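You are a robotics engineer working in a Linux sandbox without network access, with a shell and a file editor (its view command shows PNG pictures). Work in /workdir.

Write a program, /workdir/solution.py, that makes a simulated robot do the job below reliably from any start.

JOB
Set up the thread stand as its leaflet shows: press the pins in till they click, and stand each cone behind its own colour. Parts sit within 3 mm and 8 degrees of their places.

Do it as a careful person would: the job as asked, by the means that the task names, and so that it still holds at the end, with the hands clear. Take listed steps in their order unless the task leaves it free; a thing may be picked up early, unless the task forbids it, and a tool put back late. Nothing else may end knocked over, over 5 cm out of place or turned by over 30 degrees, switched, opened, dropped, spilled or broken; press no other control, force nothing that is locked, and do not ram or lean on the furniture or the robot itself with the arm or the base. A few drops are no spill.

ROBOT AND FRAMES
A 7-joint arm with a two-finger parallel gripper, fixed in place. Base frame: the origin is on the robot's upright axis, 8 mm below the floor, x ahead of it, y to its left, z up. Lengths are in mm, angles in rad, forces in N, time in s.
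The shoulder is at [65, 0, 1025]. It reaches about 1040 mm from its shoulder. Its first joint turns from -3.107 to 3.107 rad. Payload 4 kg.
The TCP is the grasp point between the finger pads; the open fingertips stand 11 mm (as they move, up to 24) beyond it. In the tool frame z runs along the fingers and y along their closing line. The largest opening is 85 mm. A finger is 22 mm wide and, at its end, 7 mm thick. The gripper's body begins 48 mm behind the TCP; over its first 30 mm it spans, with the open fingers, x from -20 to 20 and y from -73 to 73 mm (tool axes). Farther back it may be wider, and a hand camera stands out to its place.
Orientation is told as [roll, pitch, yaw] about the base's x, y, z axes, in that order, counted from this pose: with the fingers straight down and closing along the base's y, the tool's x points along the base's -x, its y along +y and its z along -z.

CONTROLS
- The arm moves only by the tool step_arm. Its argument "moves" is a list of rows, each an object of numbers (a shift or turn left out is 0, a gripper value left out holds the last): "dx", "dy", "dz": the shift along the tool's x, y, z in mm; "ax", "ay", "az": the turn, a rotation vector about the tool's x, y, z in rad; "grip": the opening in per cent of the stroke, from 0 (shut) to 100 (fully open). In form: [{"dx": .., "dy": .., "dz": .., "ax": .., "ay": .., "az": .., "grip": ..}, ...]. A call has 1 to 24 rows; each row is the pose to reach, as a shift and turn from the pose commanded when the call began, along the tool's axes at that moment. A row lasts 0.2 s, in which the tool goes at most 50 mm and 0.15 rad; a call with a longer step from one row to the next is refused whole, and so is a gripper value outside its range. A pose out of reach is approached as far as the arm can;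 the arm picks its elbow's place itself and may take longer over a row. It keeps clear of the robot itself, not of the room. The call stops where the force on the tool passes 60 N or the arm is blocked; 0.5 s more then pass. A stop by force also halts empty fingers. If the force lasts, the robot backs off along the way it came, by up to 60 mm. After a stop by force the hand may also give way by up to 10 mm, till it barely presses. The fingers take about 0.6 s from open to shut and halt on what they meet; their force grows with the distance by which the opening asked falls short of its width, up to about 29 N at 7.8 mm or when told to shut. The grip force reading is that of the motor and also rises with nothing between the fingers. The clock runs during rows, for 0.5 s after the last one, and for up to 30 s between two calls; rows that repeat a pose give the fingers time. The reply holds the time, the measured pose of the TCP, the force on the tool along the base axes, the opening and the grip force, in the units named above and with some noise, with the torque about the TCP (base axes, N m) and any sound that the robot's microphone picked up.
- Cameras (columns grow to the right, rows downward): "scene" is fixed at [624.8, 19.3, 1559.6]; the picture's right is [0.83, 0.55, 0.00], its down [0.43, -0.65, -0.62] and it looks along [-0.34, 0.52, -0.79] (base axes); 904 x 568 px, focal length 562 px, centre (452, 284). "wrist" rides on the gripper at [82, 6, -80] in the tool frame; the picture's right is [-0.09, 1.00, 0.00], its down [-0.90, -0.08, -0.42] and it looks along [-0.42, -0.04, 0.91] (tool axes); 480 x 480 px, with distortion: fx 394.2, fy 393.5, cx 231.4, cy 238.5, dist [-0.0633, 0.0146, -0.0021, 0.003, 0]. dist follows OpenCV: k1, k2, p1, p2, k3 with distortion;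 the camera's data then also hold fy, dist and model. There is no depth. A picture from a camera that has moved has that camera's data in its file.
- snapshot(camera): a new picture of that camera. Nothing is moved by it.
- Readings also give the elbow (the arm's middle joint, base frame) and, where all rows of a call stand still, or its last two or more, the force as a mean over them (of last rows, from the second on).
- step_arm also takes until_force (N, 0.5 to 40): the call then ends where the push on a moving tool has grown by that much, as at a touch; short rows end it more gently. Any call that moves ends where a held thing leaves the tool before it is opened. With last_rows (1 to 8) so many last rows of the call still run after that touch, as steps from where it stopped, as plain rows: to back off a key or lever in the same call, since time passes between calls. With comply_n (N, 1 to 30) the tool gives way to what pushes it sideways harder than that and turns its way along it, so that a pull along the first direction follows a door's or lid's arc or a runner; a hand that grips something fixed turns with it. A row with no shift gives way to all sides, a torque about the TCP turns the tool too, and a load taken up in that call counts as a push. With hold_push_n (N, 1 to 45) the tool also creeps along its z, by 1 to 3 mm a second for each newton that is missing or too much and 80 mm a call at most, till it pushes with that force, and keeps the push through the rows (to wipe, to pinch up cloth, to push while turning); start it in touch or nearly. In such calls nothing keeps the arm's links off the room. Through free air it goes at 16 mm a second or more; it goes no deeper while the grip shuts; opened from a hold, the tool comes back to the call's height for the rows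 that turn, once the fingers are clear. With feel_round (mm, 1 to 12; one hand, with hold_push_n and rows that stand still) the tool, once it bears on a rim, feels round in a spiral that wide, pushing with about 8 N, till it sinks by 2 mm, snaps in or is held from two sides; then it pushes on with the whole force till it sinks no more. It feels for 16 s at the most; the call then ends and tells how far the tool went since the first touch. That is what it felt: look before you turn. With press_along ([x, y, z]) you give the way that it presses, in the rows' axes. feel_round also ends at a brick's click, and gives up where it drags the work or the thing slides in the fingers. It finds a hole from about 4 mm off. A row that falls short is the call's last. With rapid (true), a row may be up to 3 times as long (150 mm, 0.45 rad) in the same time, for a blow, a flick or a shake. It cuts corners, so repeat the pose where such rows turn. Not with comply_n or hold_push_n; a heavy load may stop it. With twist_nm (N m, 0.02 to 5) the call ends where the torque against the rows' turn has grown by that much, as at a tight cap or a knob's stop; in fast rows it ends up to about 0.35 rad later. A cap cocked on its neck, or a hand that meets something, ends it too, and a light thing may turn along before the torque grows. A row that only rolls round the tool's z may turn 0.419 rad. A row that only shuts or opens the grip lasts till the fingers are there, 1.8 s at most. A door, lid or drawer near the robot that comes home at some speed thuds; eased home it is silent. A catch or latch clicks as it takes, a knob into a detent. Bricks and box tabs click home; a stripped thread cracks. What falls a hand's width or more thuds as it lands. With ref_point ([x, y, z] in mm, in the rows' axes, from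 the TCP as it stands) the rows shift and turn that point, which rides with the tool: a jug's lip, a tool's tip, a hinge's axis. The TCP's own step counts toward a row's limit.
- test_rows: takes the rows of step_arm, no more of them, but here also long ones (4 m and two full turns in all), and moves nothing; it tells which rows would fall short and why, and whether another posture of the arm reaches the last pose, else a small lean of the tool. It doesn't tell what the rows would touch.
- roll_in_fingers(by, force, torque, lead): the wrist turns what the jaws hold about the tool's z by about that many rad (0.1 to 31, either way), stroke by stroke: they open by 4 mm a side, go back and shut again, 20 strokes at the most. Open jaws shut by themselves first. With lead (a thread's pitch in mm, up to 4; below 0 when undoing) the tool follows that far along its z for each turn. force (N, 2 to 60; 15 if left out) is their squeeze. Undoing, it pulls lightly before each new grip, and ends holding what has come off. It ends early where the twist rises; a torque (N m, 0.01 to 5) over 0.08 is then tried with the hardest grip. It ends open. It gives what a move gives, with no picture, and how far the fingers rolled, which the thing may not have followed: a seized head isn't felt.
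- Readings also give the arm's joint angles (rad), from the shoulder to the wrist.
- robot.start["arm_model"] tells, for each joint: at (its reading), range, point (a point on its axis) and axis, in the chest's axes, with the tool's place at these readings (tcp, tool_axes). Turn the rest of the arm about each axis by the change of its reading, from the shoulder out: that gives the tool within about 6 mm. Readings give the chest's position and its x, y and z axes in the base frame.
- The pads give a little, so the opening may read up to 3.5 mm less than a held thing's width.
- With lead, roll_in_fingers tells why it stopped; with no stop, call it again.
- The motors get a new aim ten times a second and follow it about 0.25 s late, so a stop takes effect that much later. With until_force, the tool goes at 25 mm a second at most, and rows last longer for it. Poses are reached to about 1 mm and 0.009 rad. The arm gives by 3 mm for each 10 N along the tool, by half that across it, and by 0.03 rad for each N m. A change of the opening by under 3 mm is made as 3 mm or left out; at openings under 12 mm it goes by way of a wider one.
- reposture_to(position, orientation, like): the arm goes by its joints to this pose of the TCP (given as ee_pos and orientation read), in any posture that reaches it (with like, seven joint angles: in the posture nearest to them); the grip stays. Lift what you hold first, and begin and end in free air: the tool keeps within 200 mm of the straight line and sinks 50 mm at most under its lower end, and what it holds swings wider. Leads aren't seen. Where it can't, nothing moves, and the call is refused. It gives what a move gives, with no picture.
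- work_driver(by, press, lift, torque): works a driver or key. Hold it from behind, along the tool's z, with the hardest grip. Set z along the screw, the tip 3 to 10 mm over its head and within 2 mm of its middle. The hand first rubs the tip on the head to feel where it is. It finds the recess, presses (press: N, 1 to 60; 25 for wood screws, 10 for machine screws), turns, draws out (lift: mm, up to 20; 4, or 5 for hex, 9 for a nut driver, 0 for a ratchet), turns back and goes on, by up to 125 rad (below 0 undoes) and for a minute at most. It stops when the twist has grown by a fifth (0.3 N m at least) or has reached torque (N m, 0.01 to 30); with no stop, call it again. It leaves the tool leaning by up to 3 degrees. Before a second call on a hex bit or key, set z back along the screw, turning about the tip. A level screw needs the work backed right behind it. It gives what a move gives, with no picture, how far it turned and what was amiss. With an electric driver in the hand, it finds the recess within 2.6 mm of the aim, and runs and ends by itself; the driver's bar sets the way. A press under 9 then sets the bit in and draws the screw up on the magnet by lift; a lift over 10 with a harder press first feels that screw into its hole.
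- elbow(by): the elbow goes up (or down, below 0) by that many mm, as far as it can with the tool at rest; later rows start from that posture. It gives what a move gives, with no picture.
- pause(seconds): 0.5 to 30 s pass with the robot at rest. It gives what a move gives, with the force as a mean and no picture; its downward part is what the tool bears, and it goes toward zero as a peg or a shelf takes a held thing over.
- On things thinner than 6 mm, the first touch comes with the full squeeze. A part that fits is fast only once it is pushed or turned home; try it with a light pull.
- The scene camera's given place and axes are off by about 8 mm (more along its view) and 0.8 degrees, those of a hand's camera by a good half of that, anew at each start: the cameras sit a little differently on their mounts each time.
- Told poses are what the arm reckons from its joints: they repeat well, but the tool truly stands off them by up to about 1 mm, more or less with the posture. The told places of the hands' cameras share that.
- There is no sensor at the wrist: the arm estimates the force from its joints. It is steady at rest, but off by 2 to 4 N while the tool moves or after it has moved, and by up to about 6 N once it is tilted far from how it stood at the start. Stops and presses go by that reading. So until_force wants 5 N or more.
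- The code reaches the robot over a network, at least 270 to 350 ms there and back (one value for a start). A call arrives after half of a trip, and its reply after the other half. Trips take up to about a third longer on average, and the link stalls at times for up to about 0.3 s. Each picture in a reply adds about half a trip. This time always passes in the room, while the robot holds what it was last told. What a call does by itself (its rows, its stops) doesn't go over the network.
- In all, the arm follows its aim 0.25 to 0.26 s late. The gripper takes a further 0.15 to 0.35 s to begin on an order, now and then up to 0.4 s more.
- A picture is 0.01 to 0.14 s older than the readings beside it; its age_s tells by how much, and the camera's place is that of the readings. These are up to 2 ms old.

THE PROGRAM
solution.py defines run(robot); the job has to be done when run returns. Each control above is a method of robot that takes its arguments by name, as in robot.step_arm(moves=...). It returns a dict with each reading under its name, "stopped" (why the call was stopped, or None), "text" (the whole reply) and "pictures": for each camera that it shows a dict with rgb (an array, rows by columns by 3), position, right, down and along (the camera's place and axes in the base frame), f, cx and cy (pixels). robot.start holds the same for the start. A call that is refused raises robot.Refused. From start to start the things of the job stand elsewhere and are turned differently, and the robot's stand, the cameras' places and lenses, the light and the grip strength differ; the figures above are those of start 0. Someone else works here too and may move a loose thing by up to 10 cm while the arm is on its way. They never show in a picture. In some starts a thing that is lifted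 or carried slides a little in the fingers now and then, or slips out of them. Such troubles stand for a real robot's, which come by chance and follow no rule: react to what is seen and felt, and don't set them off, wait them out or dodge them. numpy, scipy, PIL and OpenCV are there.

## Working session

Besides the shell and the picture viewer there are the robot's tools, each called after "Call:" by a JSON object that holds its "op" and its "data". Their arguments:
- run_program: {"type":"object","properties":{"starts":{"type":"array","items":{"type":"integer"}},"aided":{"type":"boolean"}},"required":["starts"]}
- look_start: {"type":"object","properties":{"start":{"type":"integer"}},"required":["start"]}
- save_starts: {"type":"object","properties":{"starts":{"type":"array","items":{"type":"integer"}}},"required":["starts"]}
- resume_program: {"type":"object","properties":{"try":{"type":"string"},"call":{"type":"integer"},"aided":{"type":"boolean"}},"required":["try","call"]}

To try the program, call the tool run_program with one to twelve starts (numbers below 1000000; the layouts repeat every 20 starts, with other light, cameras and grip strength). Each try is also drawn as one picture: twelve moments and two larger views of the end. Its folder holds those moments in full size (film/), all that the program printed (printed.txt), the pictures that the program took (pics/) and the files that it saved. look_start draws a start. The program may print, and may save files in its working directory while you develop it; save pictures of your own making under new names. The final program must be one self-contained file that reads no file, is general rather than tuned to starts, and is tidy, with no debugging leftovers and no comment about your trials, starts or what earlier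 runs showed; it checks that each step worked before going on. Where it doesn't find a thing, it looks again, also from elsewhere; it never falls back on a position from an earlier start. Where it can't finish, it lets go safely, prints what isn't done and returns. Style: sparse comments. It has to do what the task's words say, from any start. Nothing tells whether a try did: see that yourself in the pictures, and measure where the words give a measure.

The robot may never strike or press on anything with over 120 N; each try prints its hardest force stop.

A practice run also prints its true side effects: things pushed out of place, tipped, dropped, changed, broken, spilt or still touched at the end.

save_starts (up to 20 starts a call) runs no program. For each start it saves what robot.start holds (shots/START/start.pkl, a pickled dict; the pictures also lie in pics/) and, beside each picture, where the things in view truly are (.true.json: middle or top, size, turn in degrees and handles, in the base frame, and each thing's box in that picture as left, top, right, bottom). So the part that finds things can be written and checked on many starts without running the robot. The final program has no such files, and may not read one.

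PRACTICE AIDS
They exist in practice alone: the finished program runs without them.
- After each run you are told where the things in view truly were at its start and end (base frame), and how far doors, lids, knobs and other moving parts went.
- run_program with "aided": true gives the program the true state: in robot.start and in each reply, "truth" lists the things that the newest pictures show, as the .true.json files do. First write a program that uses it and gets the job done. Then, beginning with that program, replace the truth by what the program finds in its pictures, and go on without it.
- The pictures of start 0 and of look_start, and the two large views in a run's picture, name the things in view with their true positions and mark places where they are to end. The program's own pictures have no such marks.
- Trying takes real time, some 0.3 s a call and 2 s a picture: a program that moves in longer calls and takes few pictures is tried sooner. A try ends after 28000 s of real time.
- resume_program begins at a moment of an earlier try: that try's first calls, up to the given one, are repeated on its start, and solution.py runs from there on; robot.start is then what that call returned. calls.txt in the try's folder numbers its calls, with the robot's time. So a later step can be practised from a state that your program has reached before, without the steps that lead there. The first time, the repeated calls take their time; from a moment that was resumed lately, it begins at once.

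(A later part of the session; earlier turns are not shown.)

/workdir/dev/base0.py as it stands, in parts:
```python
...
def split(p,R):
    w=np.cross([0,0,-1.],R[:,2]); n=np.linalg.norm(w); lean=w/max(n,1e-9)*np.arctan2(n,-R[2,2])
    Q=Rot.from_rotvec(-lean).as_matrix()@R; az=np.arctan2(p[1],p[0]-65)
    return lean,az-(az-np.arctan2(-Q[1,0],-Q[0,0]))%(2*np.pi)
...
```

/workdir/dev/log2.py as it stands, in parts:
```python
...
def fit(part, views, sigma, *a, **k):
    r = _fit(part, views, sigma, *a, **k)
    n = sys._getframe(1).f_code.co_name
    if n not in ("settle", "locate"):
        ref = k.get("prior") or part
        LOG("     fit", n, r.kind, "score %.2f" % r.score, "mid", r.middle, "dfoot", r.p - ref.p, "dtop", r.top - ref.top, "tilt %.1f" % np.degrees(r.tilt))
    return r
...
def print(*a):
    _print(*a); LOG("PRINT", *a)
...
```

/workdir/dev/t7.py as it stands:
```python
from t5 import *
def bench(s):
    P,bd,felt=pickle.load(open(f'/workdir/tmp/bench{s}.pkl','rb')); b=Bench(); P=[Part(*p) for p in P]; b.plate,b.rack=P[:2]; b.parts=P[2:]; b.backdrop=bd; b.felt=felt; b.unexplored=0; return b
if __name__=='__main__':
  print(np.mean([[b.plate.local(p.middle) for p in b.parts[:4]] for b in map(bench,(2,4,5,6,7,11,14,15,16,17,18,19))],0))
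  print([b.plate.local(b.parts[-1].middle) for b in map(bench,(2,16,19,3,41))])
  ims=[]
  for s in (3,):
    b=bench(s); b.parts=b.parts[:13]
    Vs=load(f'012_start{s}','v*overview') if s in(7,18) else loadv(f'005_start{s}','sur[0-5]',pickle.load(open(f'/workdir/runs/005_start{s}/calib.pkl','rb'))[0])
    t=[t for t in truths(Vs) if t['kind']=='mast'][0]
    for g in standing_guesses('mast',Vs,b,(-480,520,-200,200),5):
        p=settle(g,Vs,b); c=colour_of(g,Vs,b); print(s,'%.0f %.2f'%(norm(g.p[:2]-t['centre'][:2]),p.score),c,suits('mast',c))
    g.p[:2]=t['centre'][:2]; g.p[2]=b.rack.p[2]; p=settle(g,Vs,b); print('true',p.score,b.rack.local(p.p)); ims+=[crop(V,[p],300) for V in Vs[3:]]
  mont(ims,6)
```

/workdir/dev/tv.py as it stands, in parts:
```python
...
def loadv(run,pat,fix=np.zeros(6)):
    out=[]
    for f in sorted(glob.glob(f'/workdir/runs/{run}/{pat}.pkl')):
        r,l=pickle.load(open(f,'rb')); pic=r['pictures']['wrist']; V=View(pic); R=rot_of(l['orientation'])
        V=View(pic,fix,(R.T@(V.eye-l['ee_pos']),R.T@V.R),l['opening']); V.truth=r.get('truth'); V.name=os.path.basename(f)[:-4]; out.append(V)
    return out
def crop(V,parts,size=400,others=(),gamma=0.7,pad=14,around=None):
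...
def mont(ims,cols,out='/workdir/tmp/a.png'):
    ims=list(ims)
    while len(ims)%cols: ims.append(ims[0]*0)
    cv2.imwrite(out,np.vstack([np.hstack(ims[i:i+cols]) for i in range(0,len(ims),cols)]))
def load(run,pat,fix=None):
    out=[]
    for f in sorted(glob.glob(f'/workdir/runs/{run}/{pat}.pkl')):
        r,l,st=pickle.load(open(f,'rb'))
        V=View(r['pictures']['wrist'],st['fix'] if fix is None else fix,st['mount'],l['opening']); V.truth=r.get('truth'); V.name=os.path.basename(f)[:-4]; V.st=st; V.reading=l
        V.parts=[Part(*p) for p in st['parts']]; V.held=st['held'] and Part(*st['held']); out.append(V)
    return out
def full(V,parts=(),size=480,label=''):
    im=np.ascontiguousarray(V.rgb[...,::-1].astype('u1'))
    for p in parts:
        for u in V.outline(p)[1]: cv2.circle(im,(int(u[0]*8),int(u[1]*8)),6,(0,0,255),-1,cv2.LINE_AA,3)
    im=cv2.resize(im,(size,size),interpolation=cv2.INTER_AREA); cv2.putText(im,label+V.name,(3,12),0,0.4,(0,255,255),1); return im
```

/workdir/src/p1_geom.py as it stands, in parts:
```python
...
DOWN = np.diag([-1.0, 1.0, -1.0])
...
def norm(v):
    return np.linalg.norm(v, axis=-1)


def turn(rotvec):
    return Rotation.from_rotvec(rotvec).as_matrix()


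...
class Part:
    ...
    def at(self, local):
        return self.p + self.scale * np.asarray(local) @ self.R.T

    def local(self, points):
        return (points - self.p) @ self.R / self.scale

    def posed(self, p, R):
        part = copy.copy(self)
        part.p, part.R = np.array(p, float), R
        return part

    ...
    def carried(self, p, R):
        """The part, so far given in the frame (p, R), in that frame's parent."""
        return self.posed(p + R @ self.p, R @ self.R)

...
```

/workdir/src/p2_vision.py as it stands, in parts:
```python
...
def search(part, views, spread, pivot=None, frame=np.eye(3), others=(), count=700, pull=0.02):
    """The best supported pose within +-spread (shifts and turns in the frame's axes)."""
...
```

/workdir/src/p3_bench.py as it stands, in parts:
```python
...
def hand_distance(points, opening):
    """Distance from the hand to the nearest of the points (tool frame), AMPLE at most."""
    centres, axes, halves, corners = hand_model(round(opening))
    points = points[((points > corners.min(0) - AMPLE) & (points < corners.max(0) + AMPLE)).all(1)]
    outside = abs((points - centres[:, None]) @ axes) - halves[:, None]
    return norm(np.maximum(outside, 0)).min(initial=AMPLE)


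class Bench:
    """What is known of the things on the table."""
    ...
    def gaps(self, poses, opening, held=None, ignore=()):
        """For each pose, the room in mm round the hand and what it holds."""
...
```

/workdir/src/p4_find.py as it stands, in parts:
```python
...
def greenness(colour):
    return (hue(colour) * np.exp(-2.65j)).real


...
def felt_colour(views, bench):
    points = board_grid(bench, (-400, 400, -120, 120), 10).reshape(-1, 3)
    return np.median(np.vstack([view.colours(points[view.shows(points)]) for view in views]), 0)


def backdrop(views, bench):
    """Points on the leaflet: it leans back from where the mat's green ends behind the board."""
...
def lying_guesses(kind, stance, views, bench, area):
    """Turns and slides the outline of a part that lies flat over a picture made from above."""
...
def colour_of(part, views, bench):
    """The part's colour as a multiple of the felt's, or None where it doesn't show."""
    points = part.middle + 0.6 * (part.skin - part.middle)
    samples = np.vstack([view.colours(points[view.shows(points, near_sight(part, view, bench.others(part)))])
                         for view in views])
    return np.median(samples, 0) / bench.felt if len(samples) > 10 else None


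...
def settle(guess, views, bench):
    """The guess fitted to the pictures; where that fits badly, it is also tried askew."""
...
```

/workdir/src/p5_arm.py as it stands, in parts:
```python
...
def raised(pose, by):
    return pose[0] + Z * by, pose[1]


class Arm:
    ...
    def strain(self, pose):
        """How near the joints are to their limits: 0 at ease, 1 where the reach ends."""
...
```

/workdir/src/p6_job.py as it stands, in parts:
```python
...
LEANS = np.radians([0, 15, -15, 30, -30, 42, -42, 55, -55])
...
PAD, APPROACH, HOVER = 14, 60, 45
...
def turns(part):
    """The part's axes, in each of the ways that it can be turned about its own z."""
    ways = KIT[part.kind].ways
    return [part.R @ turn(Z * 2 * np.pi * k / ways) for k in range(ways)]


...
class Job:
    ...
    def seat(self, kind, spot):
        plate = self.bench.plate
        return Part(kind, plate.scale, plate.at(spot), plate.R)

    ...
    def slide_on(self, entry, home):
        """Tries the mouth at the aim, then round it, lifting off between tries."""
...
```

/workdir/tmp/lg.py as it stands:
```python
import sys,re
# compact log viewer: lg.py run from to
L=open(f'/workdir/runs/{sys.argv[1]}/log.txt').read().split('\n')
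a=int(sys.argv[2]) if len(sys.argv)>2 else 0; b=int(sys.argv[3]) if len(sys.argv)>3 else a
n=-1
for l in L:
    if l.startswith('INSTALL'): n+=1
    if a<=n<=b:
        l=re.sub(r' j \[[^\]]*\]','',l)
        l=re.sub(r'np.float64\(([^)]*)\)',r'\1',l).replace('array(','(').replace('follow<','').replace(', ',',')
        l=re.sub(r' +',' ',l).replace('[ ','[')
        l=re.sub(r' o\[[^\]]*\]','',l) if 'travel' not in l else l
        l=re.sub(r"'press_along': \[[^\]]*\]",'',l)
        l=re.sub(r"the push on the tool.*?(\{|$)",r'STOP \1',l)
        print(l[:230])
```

```bash
cd /workdir/dev && cat > u1.py <<'E'
from tv import *
ims=[]
for run,pat in (('014_start9','v031*'),('014_start9','v032*'),('014_start9','v028*'),('014_start12','v029*'),('014_start2','v025*'),('014_start2','v013*')):
    V=load(run,pat)[0]; h=V.held.carried(*V.tool)
    t=min(V.truth,key=lambda t:norm(h.middle-t['centre'])); print(t)
    g=h.posed(h.p+t['centre']-h.middle,h.R)
    ims.append(crop(V,[g],420,gamma=0.55,pad=25))
mont(ims,3)
E
python u1.py
```

```text
{'name': 'cone holder', 'centre': [414.0, 486.0, 896.0], 'size': [30.0, 30.0, 29.0], 'yaw': -153.0, 'tilt': 1, 'foot_top_z': [882.0, 911.0]}
{'name': 'cone holder', 'centre': [415.0, 486.0, 899.0], 'size': [30.0, 30.0, 29.0], 'yaw': -153.0, 'tilt': 3, 'foot_top_z': [883.0, 914.0]}
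{'name': 'cone holder', 'centre': [371.0, 535.0, 897.0], 'size': [30.0, 30.0, 29.0], 'yaw': -99.0, 'tilt': 0, 'foot_top_z': [883.0, 911.0]}
{'name': 'cone holder', 'centre': [233.0, 515.0, 896.0], 'size': [29.0, 29.0, 28.0], 'yaw': -114.0, 'tilt': 0, 'foot_top_z': [881.0, 910.0]}
{'name': 'cone holder', 'centre': [219.0, 613.0, 899.0], 'size': [30.0, 30.0, 29.0], 'yaw': -117.0, 'tilt': 0, 'foot_top_z': [884.0, 913.0]}
{'name': 'cone pin', 'centre': [218.0, 614.0, 855.0], 'size': [10.0, 10.0, 77.0], 'yaw': -88.0, 'tilt': 0, 'foot_top_z': [817.0, 894.0]}
```

View /workdir/tmp/a.png

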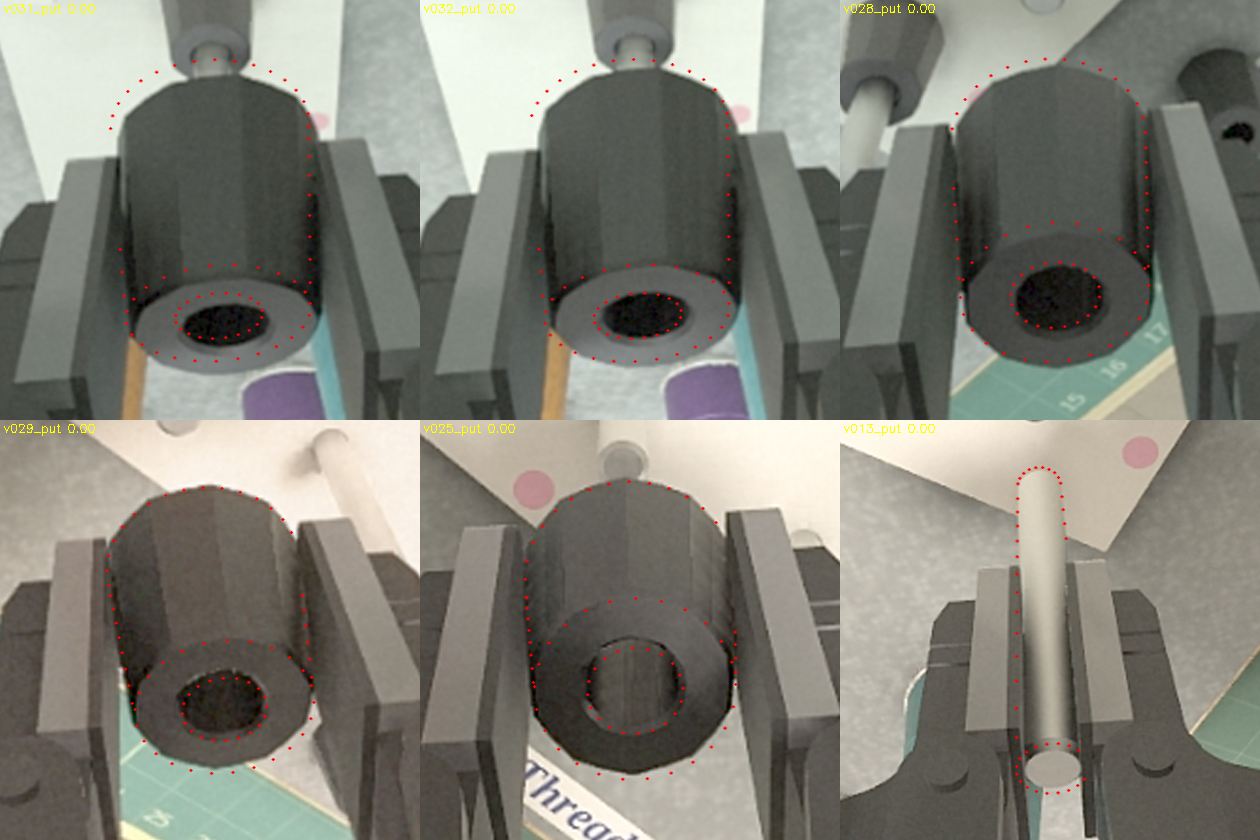

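```bash
cd /workdir && cat > tmp/sm.py <<'E'
import sys,re,glob
# one line per install
for run in sys.argv[1:]:
  for f in sorted(glob.glob(f'/workdir/runs/{run}/log.txt')):
    print(f.split('/')[-2])
    B=open(f).read().split('INSTALL ')[1:]
    for b in B:
        k=b.split()[0]
        g=lambda p:re.findall(p,b)
        sq=lambda s:re.sub(r' +',' ',s).replace('[ ','[')
        print(' ',k[:4],'pick',' '.join(g(r'fit pick \w+ score (\S+)')),'hold',' '.join(g(r'fit check_hold \w+ score (\S+)')),'sup',' '.join(a+sq(c) for a,c in g(r'fit put \w+ score (\S+) .*dtop (\[.*?\])')),
              'hops',len(g(r"touch<slide_on.*'until_force': 6")),'conf',' '.join(a+sq(c)+' t'+d for a,c,d in g(r'fit confirm \w+ score (\S+) .*dfoot (\[.*?\]).*tilt (\S+)')),'T',sq(' '.join(g(r"TRUTH seat.*array\((\[.*\])"))),' '.join(g(r'PRINT (.*)')))
E
python tmp/sm.py '014_*'
```

```text
014_start12
  pin pick 0.60 hold 0.47 0.47 sup  hops 0 conf 0.54[0.07 0.07 -1.43] t1.2 T [-0.1 , 0.4 , 0.64] 
  pin pick 0.56 hold 0.48 0.45 sup  hops 0 conf 0.52[0.12 -0.07 -0.46] t0.6 T [0.4 , -0.01, 0.64] 
  pin pick 0.62 hold 0.46 0.38 sup  hops 0 conf 0.56[0.12 0.05 -0.52] t0.7 T [0.48, -0.66, 0.64] 
  pin pick 0.60 hold 0.46 0.49 sup  hops 0 conf 0.53[0.25 0.19 -1.45] t1.1 T [0.88, 0.03, 0.64] 
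  hold pick 0.60 0.54 hold 0.53 0.54 sup 0.56[0. 0.28 -0.01] hops 16 conf 0.49[-0.1 0.3 0.01] t1.2 T [0.03, 0.14, -0.05] Trying again: the fingers missed the holder.
  hold pick 0.49 hold 0.49 0.50 sup 0.50[0.62 -0.61 -0. ] hops 1 conf 0.39[0.22 0.24 -0.38] t0.8 T [0.46, 0.05, -0.05] 
  hold pick 0.50 hold 0.49 0.51 sup 0.47[0.23 -1.5 -0.02] hops 2 conf 0.47[0.47 -0.09 0.11] t0.8 T [0.53, -0.19, -0.05] 
  hold pick 0.56 hold 0.45 0.47 sup 0.52[-0.08 0.05 -0. ] hops 1 conf 0.39[0.16 0.21 -0.22] t0.8 T [-0.34, -0. , -0.05] 
  cone pick 0.56 hold 0.44 0.43 sup  hops 1 conf 0.53[0. 0.63 -0.56] t0.5 T [0.9 , 1.02, 0.06] 
  cone pick 0.56 hold 0.43 0.41 sup  hops 1 conf 0.57[0. 0.07 -0.72] t0.3 T [-0.48, 0.08, 0.06] 
  cone pick 0.54 hold 0.44 0.46 sup  hops 1 conf 0.51[0.27 0.3 0.51] t0.8 T [0.18, 0.42, 0.06] 
  cone pick 0.54 hold 0.47 0.46 sup  hops 1 conf 0.48[0.47 0.55 1.01] t0.5 T [0.16, 0.37, 0.06] 
  mast pick 0.59 hold 0.57 0.59 sup  hops 1 conf 0.63[0.09 0.09 0.2 ] t0.3 T [0.25, 0.33, 0.07] 
  bar pick 0.74 hold 0.58 0.60 sup 0.55[0.8 -0.48 0. ] hops 1 conf 0.60[0.08 0.64 1.45] t0.7 T [0.09, 0.4 , 6.02] 
014_start2
  pin pick 0.60 hold 0.39 0.42 sup  hops 0 conf 0.42[0.1 0.36 -0.73] t0.8 T [0.5 , 1.22, 0.84] 
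  pin pick 0.62 hold 0.48 0.41 sup  hops 0 conf 0.53[0.04 0.28 -0.23] t1.1 T [0.21, 1.3 , 0.84] 
  pin pick 0.50 hold 0.52 0.51 sup  hops 0 conf 0.55[0.01 0.19 -0.13] t1.3 T [0.54, 0.87, 0.84] 
  pin pick 0.58 hold 0.41 0.51 sup  hops 0 conf 0.42[0.18 0.06 0.7 ] t1.1 T [0.96, 0.19, 0.84] 
  hold pick 0.50 hold 0.51 0.57 sup 0.45[-0.11 0.4 -0.01] hops 1 conf 0.61[-0.23 0.16 -0.76] t0.9 T [0.25, 1.05, 0.38] 
  hold pick 0.51 hold 0.51 0.49 sup 0.52[0.02 0.5 -0.01] hops 1 conf 0.49[-0. 0.34 -0.03] t1.1 T [0.82, 0.19, 0.38] 
  hold pick 0.55 hold 0.53 0.47 sup 0.46[0.03 0.12 -0. ] hops 1 conf 0.48[0.11 0.14 -1.25] t0.9 T [0.44, 1.03, 0.38] 
  hold pick 0.53 hold 0.41 0.45 sup 0.49[1.05 -0.31 -0.04] hops 1 conf 0.61[0.56 0.02 0.29] t0.8 T [0.96, 0.11, 0.38] 
  cone pick 0.48 hold 0.36 0.39 sup  hops 1 conf 0.51[0.45 0.83 0.59] t0.6 T [0.95, 1.02, 0.81] 
  cone pick 0.57 hold 0.43 0.44 sup  hops 1 conf 0.57[0.81 0.96 0.14] t0.0 T [0.82, 0.73, 0.8 ] 
  cone pick 0.59 hold 0.43 0.43 sup  hops 1 conf 0.56[-0.12 0.79 -0.02] t0.3 T [0.44, 0.49, 0.8 ] 
  cone pick 0.57 hold 0.37 0.38 sup  hops 1 conf 0.54[0.94 0.41 0.25] t0.1 T [1.12, 0.15, 0.81] 
  mast pick 0.58 hold 0.58 0.58 sup  hops 1 conf 0.56[0.14 -0.29 -1.48] t0.1 T [0.68, -0.08, 0.16] 
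  bar pick 0.65 hold 0.57 0.56 sup 0.58[0.64 -0.1 -0.01] hops 1 conf 0.67[0.89 0.02 -0.2 ] t0.6 T [0.75, 0.09, 6.67] 
014_start9
  pin pick 0.57 hold 0.54 0.54 sup  hops 0 conf 0.58[-0.23 0.15 -0.48] t0.7 T [0.9 , 0.75, -0.73] 
  pin pick 0.62 hold 0.45 0.40 sup  hops 0 conf 0.55[-0.42 0.34 0.96] t0.7 T [0.51, 0.26, -0.73] 
  pin pick 0.49 hold 0.41 0.41 sup  hops 0 conf 0.52[-0.49 0.08 0.86] t0.7 T [1.17, 0.68, -0.73] 
  pin pick 0.56 hold 0.46 0.46 sup  hops 0 conf 0.49[-0.02 -0.19 -0.82] t0.7 T [0.38, 0.04, -0.73] 
  hold pick 0.52 hold 0.46 0.47 sup 0.44[0.16 -0.21 0. ] hops 1 conf 0.53[0.61 0.48 0.14] t0.7 T [1.19, 0.8 , -0.3 ] 
  hold pick 0.51 hold 0.52 0.57 sup 0.42[-0.81 0.15 0.01] hops 1 conf 0.38[0.18 -0.22 -0.75] t0.7 T [1.89, 0.19, -0.3 ] 
  hold pick 0.52 hold 0.30 0.44 0.46 0.42 sup 0.50[-0.91 -0. 0.01] 0.45[0.9 2.25 -0.04] hops 21 conf 0.44[0.44 -0.11 -0.06] t1.2 T [1.28, -0.34, -0.3 ] Trying again: the holder did not go onto its seat.
  hold pick 0.51 hold 0.42 0.45 sup 0.53[0.01 -0.54 -0. ] hops 1 conf 0.64[0.96 0.15 1.59] t1.0 T [1.15, -0.06, -0.3 ] 
  cone pick 0.45 hold 0.35 0.40 sup  hops 1 conf 0.46[-0.11 0.87 0.54] t0.6 T [1.4 , 0.64, -0.53] 
  cone pick 0.45 hold 0.38 0.34 sup  hops 1 conf 0.52[-0.41 0.61 0.16] t0.5 T [0.7 , 0.14, -0.53] 
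  cone pick 0.47 hold 0.42 0.41 sup  hops 1 conf 0.50[0.41 0.51 0.49] t0.5 T [0.96, 1.79, -0.53] 
  cone pick 0.52 hold 0.36 0.36 sup  hops 1 conf 0.50[0.5 0.7 -0.06] t0.2 T [1.82, 0.55, -0.53] 
  mast pick 0.54 hold 0.49 0.57 0.56 0.56 sup  hops 1 conf 0.53[0.32 -0.46 -0.77] t0.3 T [0.18, 0.42, -0.85] 
  bar pick 0.68 hold  sup  hops 0 conf  T  Trying again: the fingers missed the bar. Trying again: the hand cannot get at the bar. Trying again: the hand cannot get at the bar. Trying again: the hand cannot get at the bar.
```

```bash
cd /workdir/dev && cat > u2.py <<'E'
from tv import *
ims=[]
for run in sys.argv[1:]:
  for V in load(run,'v*put'):
    if V.held.kind!='holder': continue
    h=V.held.carried(*V.tool)
    pin=min((p for p in V.parts if p.kind=='pin'),key=lambda p:norm(p.top-h.p))
    others=[p for p in V.parts if p is not pin]+[h]
    seen = search(pin, [V], [0, 0, 0, 0.02, 0.02, 0], pin.p, others=others)
    seen = fit(seen, [V], [0.5, 0.5, 0.15, 0.02, 0.02, 0.01], pin.p, others=others, prior=pin)
    im=crop(V,[seen],300,others=others,gamma=2.2,pad=22,around=seen.at([[0,0,80],[0,0,70]])); ims.append(im)
mont(ims,5)
E
python u2.py 014_start12 014_start9 014_start2
```

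```text
(no output)
```

View /workdir/tmp/a.png

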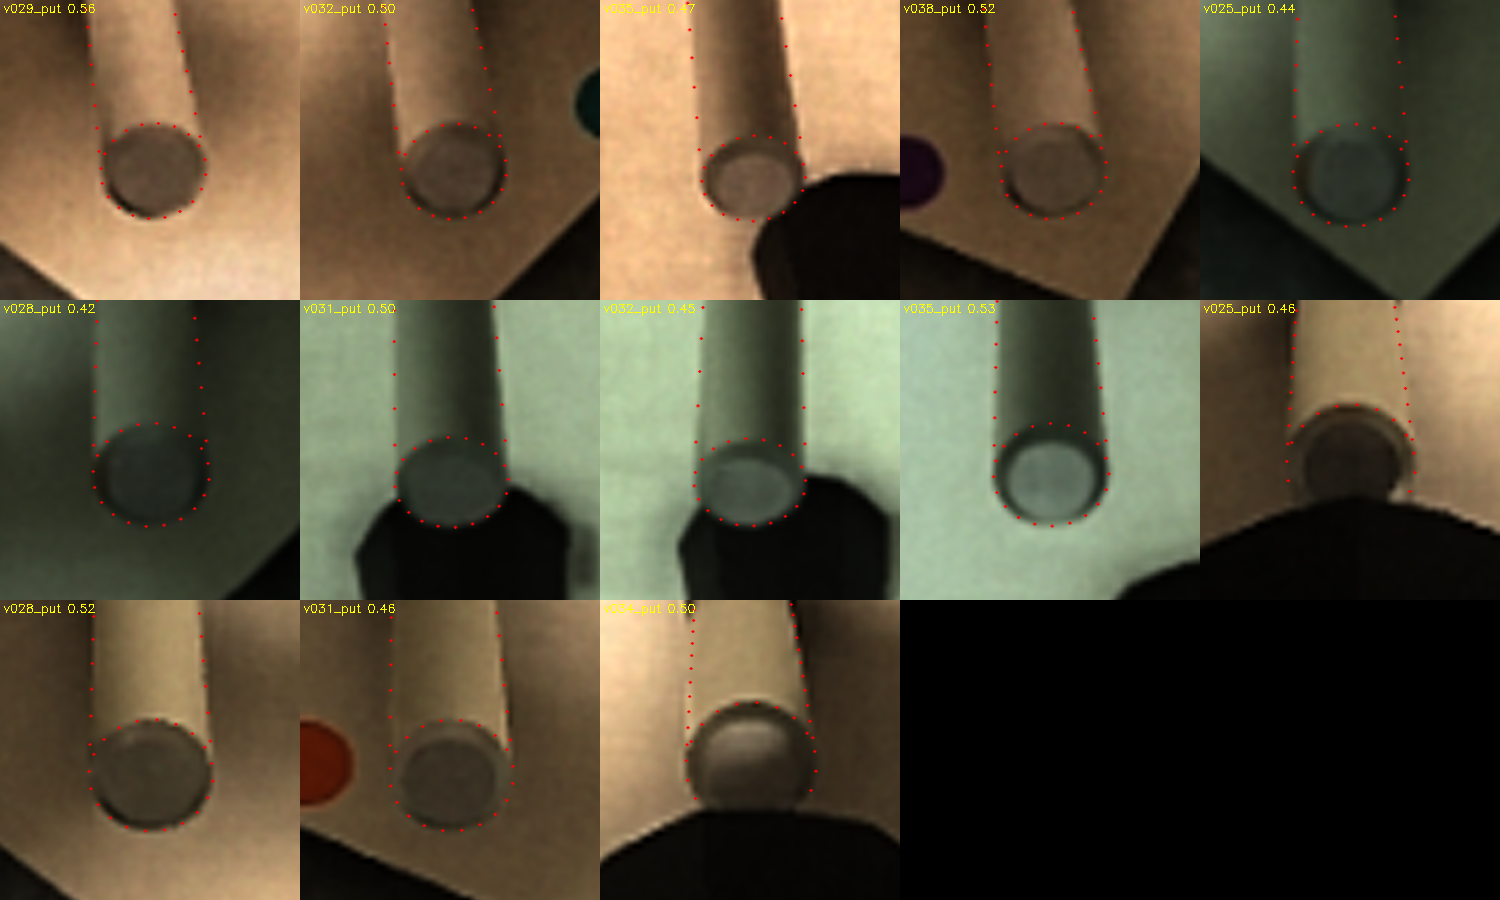

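```bash
cd /workdir && cat > tmp/e.py <<'E'
import re,glob,numpy as np
np.set_printoptions(precision=2,suppress=True)
S=[]
for f in glob.glob('runs/014_*/log.txt'):
    L=[l for l in open(f) if ' e[' in l]
    E=[np.array(re.search(r' e\[(.*?)\]',l)[1].split(),float) for l in L]
    for i,l in enumerate(L):
        if 'go<put' in l and i+2<len(L) and 'touch<slide_on' in L[i+2] and 'stopped' not in L[i+2]:
            S.append([E[i+k][:2] for k in (-2,-1,0,1,2)])
S=np.array(S).transpose(0,2,1).reshape(-1,5)
print(len(S),np.sqrt((S**2).mean(0)))
for t in (3,4):
  for cols in ([0,1,2],[1,2],[2],[0,1,2,3]):
    if t in cols: continue
    c=np.linalg.lstsq(S[:,cols],S[:,t],rcond=None)[0]; print(t,cols,c,np.sqrt(((S[:,t]-S[:,cols]@c)**2).mean()))
E
python tmp/e.py; python tmp/lg.py 014_start9 12 12 | grep -i "hold"; cd dev; cat > u3.py <<'E'
from tv import *
Vs=load('014_start9','v05[3-6]*')
mont([full(V,size=380) for V in Vs],4)
E
python u3.py
```

```text
52 [0.49 0.35 0.38 0.38 0.41]
3 [0, 1, 2] [0.12 0.38 0.21] 0.31264821163594336
3 [1, 2] [0.42 0.29] 0.31614214680131825
3 [2] [0.38] 0.3467374907756639
4 [0, 1, 2] [0.19 0.32 0.34] 0.32056352194022564
4 [1, 2] [0.39 0.47] 0.3284146011970134
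4 [2] [0.55] 0.3538189005894301
4 [0, 1, 2, 3] [0.13 0.15 0.25 0.45] 0.28818146171641285
 fit check_hold mast score 0.49 mid [444.24 527.13 931.93] dfoot [0.31 -0.38 -0.82] dtop [0.34 -0.02 -0.81] tilt 0.2
 fit check_hold mast score 0.57 mid [443.1 526.03 928.77] dfoot [0.58 -0.52 0.37] dtop [0.53 0.3 0.38] tilt 0.9
 HOLD [-35.15 0. 143.42] -> [-36.78 0.77 147.08] axis [0.26 -0. -0.97] -> [0.25 -0. -0.97] ('square mast',[445.0,528.0,931.0],'tilt',0,'yaw',131.0,'truth-mine',([1.9 ,1.97,2.23]))
 fit check_hold mast score 0.56 mid [444.59 527.25 932.8 ] dfoot [0.05 -0.05 0.06] dtop [0.03 0.02 0.06] tilt 0.2
 fit check_hold mast score 0.56 mid [444.55 527.22 932.71] dfoot [0.43 0.29 1.36] dtop [0.94 0.81 1.37] tilt 0.2
 HOLD [-36.78 0.77 147.08] -> [-36.76 0.84 147.02] axis [0.25 -0. -0.97] -> [0.25 -0. -0.97] ('square mast',[446.0,529.0,935.0],'tilt',1,'yaw',131.0,'truth-mine',([1.41,1.75,2.2 ]))
```

View /workdir/tmp/a.png

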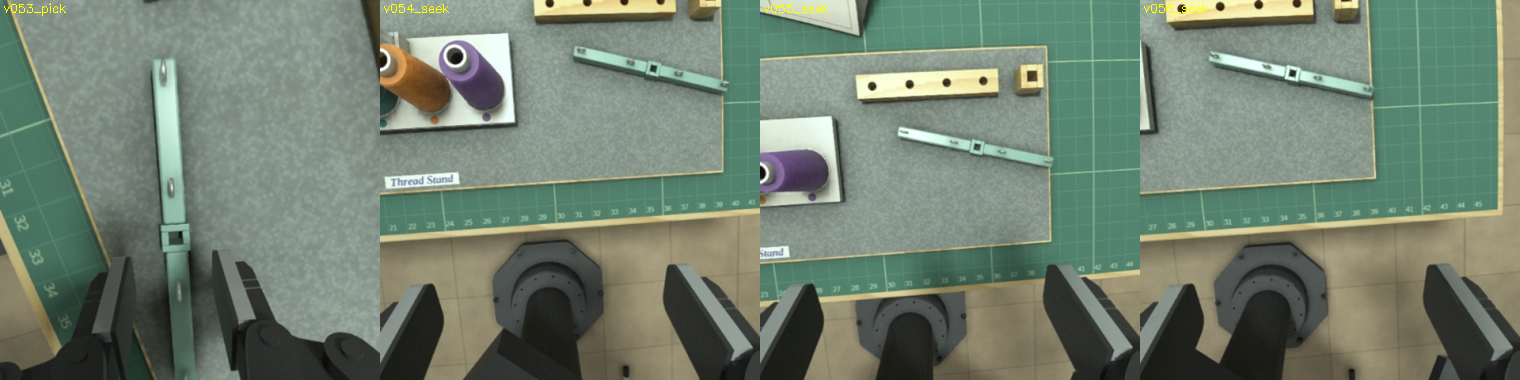

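```bash
cd /workdir/dev && cat > u4.py <<'E'
from t7 import *
def rebench(run,V):
    O=load(run,'v0[01]*overview',V.st['fix'])[:6]; b=Bench(); b.plate,b.rack=V.parts[:2]; b.parts=V.parts[2:]; b.felt=felt_colour(O,b); b.backdrop=backdrop(O,b); b.unexplored=0; return b,O
if __name__=='__main__':
  Vs=load('014_start9','v05[4-6]*'); b,O=rebench('014_start9',Vs[0])
  x,y,_=b.rack.local(np.array([516,260,780])); area=(x-170,x+170,y-170,y+170)
  for g in lying_guesses('bar',np.eye(3),Vs,b,area)[:6]:
    c=colour_of(g,Vs,b); p=settle(g,Vs,b); print(g.p,c,c.mean(),greenness(c),p.score,p.p)
  b=bench(3)
  for p in b.parts: print(p.kind,b.rack.local(p.p),p.p,'%.0f'%np.degrees(p.tilt))
  class Rb: pass
  r=Rb(); r.start=pickle.load(open(f'/workdir/shots/3/start.pkl','rb')); j=Job(r); j.bench=j.arm.bench=b; A=j.arm
  part=max((p for p in b.parts if p.kind=='holder'),key=lambda p:b.rack.local(p.p)[1])
  for lean in LEANS:
    o=[]
    for Q in turns(part):
        R = Q @ turn(Y * lean) @ DOWN; p = part.at(Z * 16) - PAD * R[:, 2]; pose=(p,R)
        o.append('%.1f/%.0f/%.0f'%(A.strain(pose),b.gaps([pose],29,ignore=[part])[0],b.gaps([raised(pose,h) for h in (0,12,25,40,60,85,115,150,190)],36,ignore=[part]).min()))
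    print('%.0f'%np.degrees(lean),' '.join(o))
  Vs=loadv('005_start3','sur[3-5]'); mont([crop(V,[part],400,pad=70) for V in Vs],3)
E
OMP_NUM_THREADS=1 python u4.py
```

```text
[607.74 289.34 753.76] [1.27 1.48 1.42] 1.3894987 0.04187726734988272 0.6897713522855622 [605.47 288.91 754.42]
[600.61 304.05 753.76] [1.3  1.49 1.45] 1.4132366 0.037693753326021755 0.4503850622967085 [597.85 304.1  754.99]
[621.06 261.01 753.76] [1.15 1.3  1.26] 1.2392111 0.03539377081115234 0.3860071655637968 [619.41 260.86 754.49]
[566.84 375.43 753.76] [1.16 1.19 1.18] 1.1777991 0.006378079602077629 0.34512811930341486 [564.68 374.12 753.51]
[628.33 248.32 753.76] [1.19 1.37 1.33] 1.3005944 0.039378507481153915 0.352835270992494 [625.69 249.43 753.49]
[648.78 205.28 753.76] [0.88 1.03 0.96] 0.9552792 0.04583905837278752 0.3278024034586676 [649.24 205.35 752.94]
pin [189.39  88.66  -0.04] [617.72  77.95 755.52] 0
pin [236.62  88.85   0.11] [619.83  31.56 755.67] 0
pin [284.68  88.93   0.41] [621.86 -15.66 755.97] 0
pin [333.12  89.71   0.26] [624.61 -63.22 755.82] 0
cone [-325.67  -42.23   -0.3 ] [468.15 578.67 755.27] 1
cone [-216.7    71.43   -0.06] [584.26 476.24 755.51] 1
cone [-237.96  -71.84   -0.03] [442.64 491.29 755.54] 1
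cone [-341.65   62.07   -0.01] [569.98 598.62 755.55] 0
holder [ 121.56 -116.24    0.16] [413.65 136.25 755.73] 0
holder [163.54 124.45   0.09] [651.84 104.81 755.66] 0
holder [341.46  40.79   0.16] [576.88 -73.41 755.72] 0
holder [416.26 117.63  -0.09] [ 655.42 -143.77  755.48] 0
bar [ 249.29 -127.34    0.26] [407.94  10.3  755.82] 0
mast [394.53  89.46  -0.01] [ 626.86 -123.57  755.55] 0
0 0.0/0/0 0.0/0/0 0.0/0/0 0.2/0/0 0.6/0/0 1.0/3/3 1.4/9/9 1.4/13/14 1.0/12/15 0.6/7/9 0.2/3/4 0.0/0/0 0.0/0/0 0.0/0/0 0.0/0/0 0.0/0/0 0.0/0/0 0.0/3/3 0.0/9/9 0.0/13/14 0.0/12/15 0.0/7/9 0.0/3/4 0.0/0/0
15 0.0/0/0 0.0/0/0 0.1/0/0 0.4/0/0 0.8/1/0 1.1/4/4 1.4/8/8 1.5/13/14 1.1/11/14 0.8/5/8 0.5/1/4 0.2/0/0 0.0/0/0 0.0/0/0 0.0/0/0 0.0/0/0 0.0/0/0 0.2/0/0 0.3/0/0 0.3/0/0 0.2/1/1 0.0/1/1 0.0/0/0 0.0/0/0
-15 0.0/0/0 0.0/0/0 0.0/0/0 0.0/0/0 0.1/0/0 0.6/0/0 1.2/0/0 1.3/0/0 0.7/1/1 0.1/1/1 0.0/0/0 0.0/0/0 0.0/0/0 0.0/0/0 0.0/0/0 0.1/0/0 0.3/1/0 0.4/0/0 0.5/0/0 0.5/0/0 0.4/4/4 0.3/5/8 0.1/1/4 0.0/0/0
30 0.0/0/0 0.1/0/0 0.4/0/0 0.8/0/0 1.2/1/0 1.5/2/2 1.6/6/6 1.6/7/10 1.5/7/9 1.3/5/8 0.9/1/3 0.4/0/0 0.1/0/0 0.0/0/0 0.0/0/0 0.0/0/0 0.4/0/0 0.9/0/0 1.4/0/0 1.5/0/0 1.0/0/0 0.5/0/0 0.0/0/0 0.0/0/0
-30 0.0/0/0 0.0/0/0 0.0/0/0 0.0/0/0 0.4/0/0 0.9/0/0 1.4/0/0 1.5/0/0 1.0/0/0 0.5/0/0 0.0/0/0 0.0/0/0 0.0/0/0 0.0/0/0 0.4/0/0 0.8/0/0 1.2/0/0 1.5/0/0 1.6/0/0 1.6/0/0 1.5/0/0 1.3/0/0 0.9/1/3 0.4/0/0
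42 0.2/0/0 0.2/0/0 0.8/0/0 1.5/0/0 1.8/0/0 2.1/0/0 2.3/0/0 2.3/0/0 2.2/0/0 1.9/4/7 1.5/0/3 0.9/0/0 0.2/0/0 0.2/0/0 0.2/0/0 0.4/0/0 0.8/0/0 1.5/0/0 2.1/0/0 2.2/0/0 1.5/0/0 0.9/0/0 0.4/0/0 0.2/0/0
-42 0.2/0/0 0.0/0/0 0.1/-19/-19 0.4/-19/-19 0.8/-19/-19 1.5/-19/-19 2.1/0/0 2.2/0/0 1.5/0/0 0.9/0/0 0.4/0/0 0.1/0/0 0.0/0/0 0.2/0/0 0.8/0/0 1.5/0/0 1.8/0/0 2.1/0/0 2.3/0/0 2.3/0/0 2.2/0/0 1.9/0/0 1.5/0/0 0.9/0/0
55 0.4/0/0 0.5/0/0 1.4/0/0 2.0/0/0 2.5/0/0 2.8/0/0 3.0/0/0 3.0/0/0 2.8/0/0 2.5/0/0 2.0/1/4 1.4/0/0 0.6/0/0 0.4/0/0 0.5/0/0 0.8/0/0 1.2/0/0 1.7/0/0 2.2/0/0 2.3/0/0 1.7/0/0 1.2/0/0 0.8/0/0 0.6/0/0
-55 0.6/-71/-71 0.0/-71/-71 0.3/-142/-142 0.6/-142/-142 1.1/-142/-142 1.7/-142/-142 2.2/-72/-72 2.3/-72/-72 1.7/-71/-71 1.2/-71/-71 0.7/-71/-71 0.3/-71/-71 0.0/-71/-71 0.5/-71/-71 1.4/-39/-39 2.0/-39/-39 2.5/-39/-39 2.8/-39/-39 3.0/-39/-39 3.0/-39/-39 2.8/-39/-39 2.5/-39/-39 2.0/-39/-39 1.4/-71/-71
```

View /workdir/tmp/a.png

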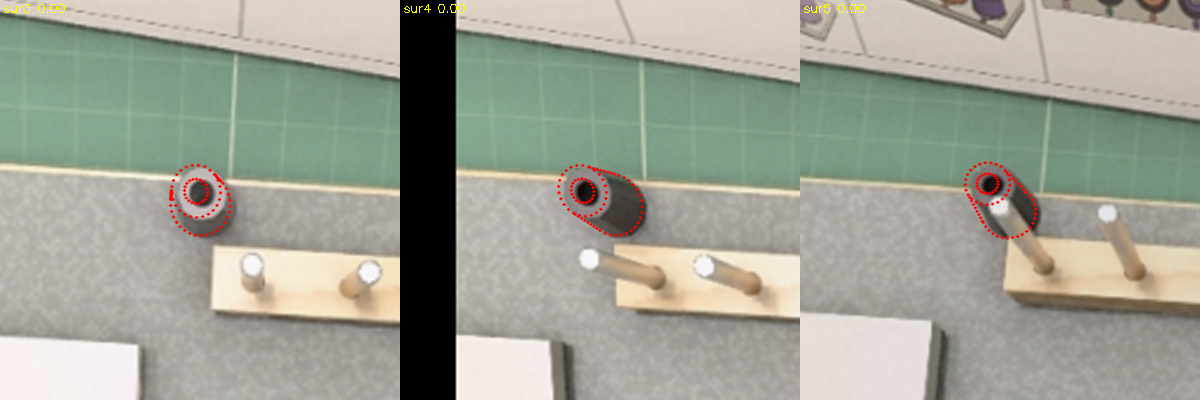

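```bash
cd /workdir/dev && cat > u5.py <<'E'
from u4 import *
b=bench(3)
class Rb: pass
r=Rb(); r.start=pickle.load(open(f'/workdir/shots/3/start.pkl','rb')); j=Job(r); j.bench=j.arm.bench=b; A=j.arm
b.parts=b.parts[4:]
part=max((p for p in b.parts if p.kind=='holder'),key=lambda p:b.rack.local(p.p)[0])
print(b.rack.local(b.backdrop[::18])[::6,:2].T)
for lean in LEANS[[0,1,2,3,5]]:
    o=[]
    for Q in turns(part):
        R = Q @ turn(Y * lean) @ DOWN; p = part.at(Z * 16) - PAD * R[:, 2]; pose=(p,R)
        d=lambda c,w:hand_distance((c-p)@R,w)
        o.append('%.1f/%.0f/%.0f'%(A.strain(pose),d(b.rack.skin,36),min(d(b.parts[-1].skin-Z*h,36) for h in (0,12,25,40,60,85,115,150,190))))
    print('%.0f'%np.degrees(lean),' '.join(o))
Vs=loadv('005_start3','sur[4-6]'); mont([crop(V,[part],400,pad=70) for V in Vs],3)
E
OMP_NUM_THREADS=1 python u5.py
```

```text
[[-450. -360. -270. -180.  -90.    0.   90.  180.  270.  360.  450.]
 [ 246.  246.  251.  226.  221.  211.  201.  201.  201.  311.  316.]]
0 0.0/0/0 0.0/1/0 0.4/6/0 0.8/12/0 1.2/14/0 1.6/9/0 1.2/3/0 0.8/0/0 0.4/0/0 0.0/0/0 0.0/0/0 0.0/0/0 0.0/0/0 0.0/1/0 0.0/6/0 0.0/12/0 0.0/14/0 0.0/9/0 0.0/3/0 0.0/0/0 0.0/0/0 0.0/0/0 0.0/0/0 0.0/0/0
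15 0.0/0/0 0.3/4/0 0.6/9/0 0.9/13/0 1.3/15/0 1.6/11/0 1.3/6/0 0.9/1/0 0.6/0/0 0.3/0/0 0.0/0/0 0.0/0/0 0.0/0/0 0.0/0/0 0.0/2/0 0.0/8/0 0.2/10/0 0.3/5/0 0.2/0/0 0.0/0/0 0.0/0/0 0.0/0/0 0.0/0/0 0.0/0/0
-15 0.0/0/0 0.0/0/0 0.0/2/0 0.4/8/0 1.0/10/0 1.6/5/0 0.9/0/0 0.3/0/0 0.0/0/0 0.0/0/0 0.0/0/0 0.0/0/0 0.0/0/1 0.1/4/0 0.3/9/0 0.5/13/0 0.6/15/0 0.6/11/0 0.6/6/0 0.5/1/0 0.3/0/0 0.1/0/0 0.0/0/0 0.0/0/0
30 0.3/1/0 0.8/6/0 1.2/9/0 1.5/13/0 1.6/15/0 1.7/10/0 1.6/7/0 1.4/4/0 1.1/0/0 0.7/0/0 0.3/0/0 0.0/0/0 0.0/0/0 0.0/0/0 0.1/1/0 0.7/3/0 1.2/3/0 2.2/0/0 1.2/0/0 0.7/0/0 0.1/0/0 0.0/0/0 0.0/0/0 0.0/0/0
42 0.7/3/1 1.3/6/5 1.8/9/8 2.2/13/11 2.4/15/11 2.4/10/9 2.4/7/6 2.1/4/3 1.8/1/0 1.3/0/0 0.6/0/0 0.2/0/0 0.2/0/0 0.2/0/0 0.6/0/0 1.1/0/0 1.8/0/0 2.5/0/0 1.8/0/0 1.1/0/0 0.6/0/0 0.2/0/0 0.2/0/0 0.2/0/0
```

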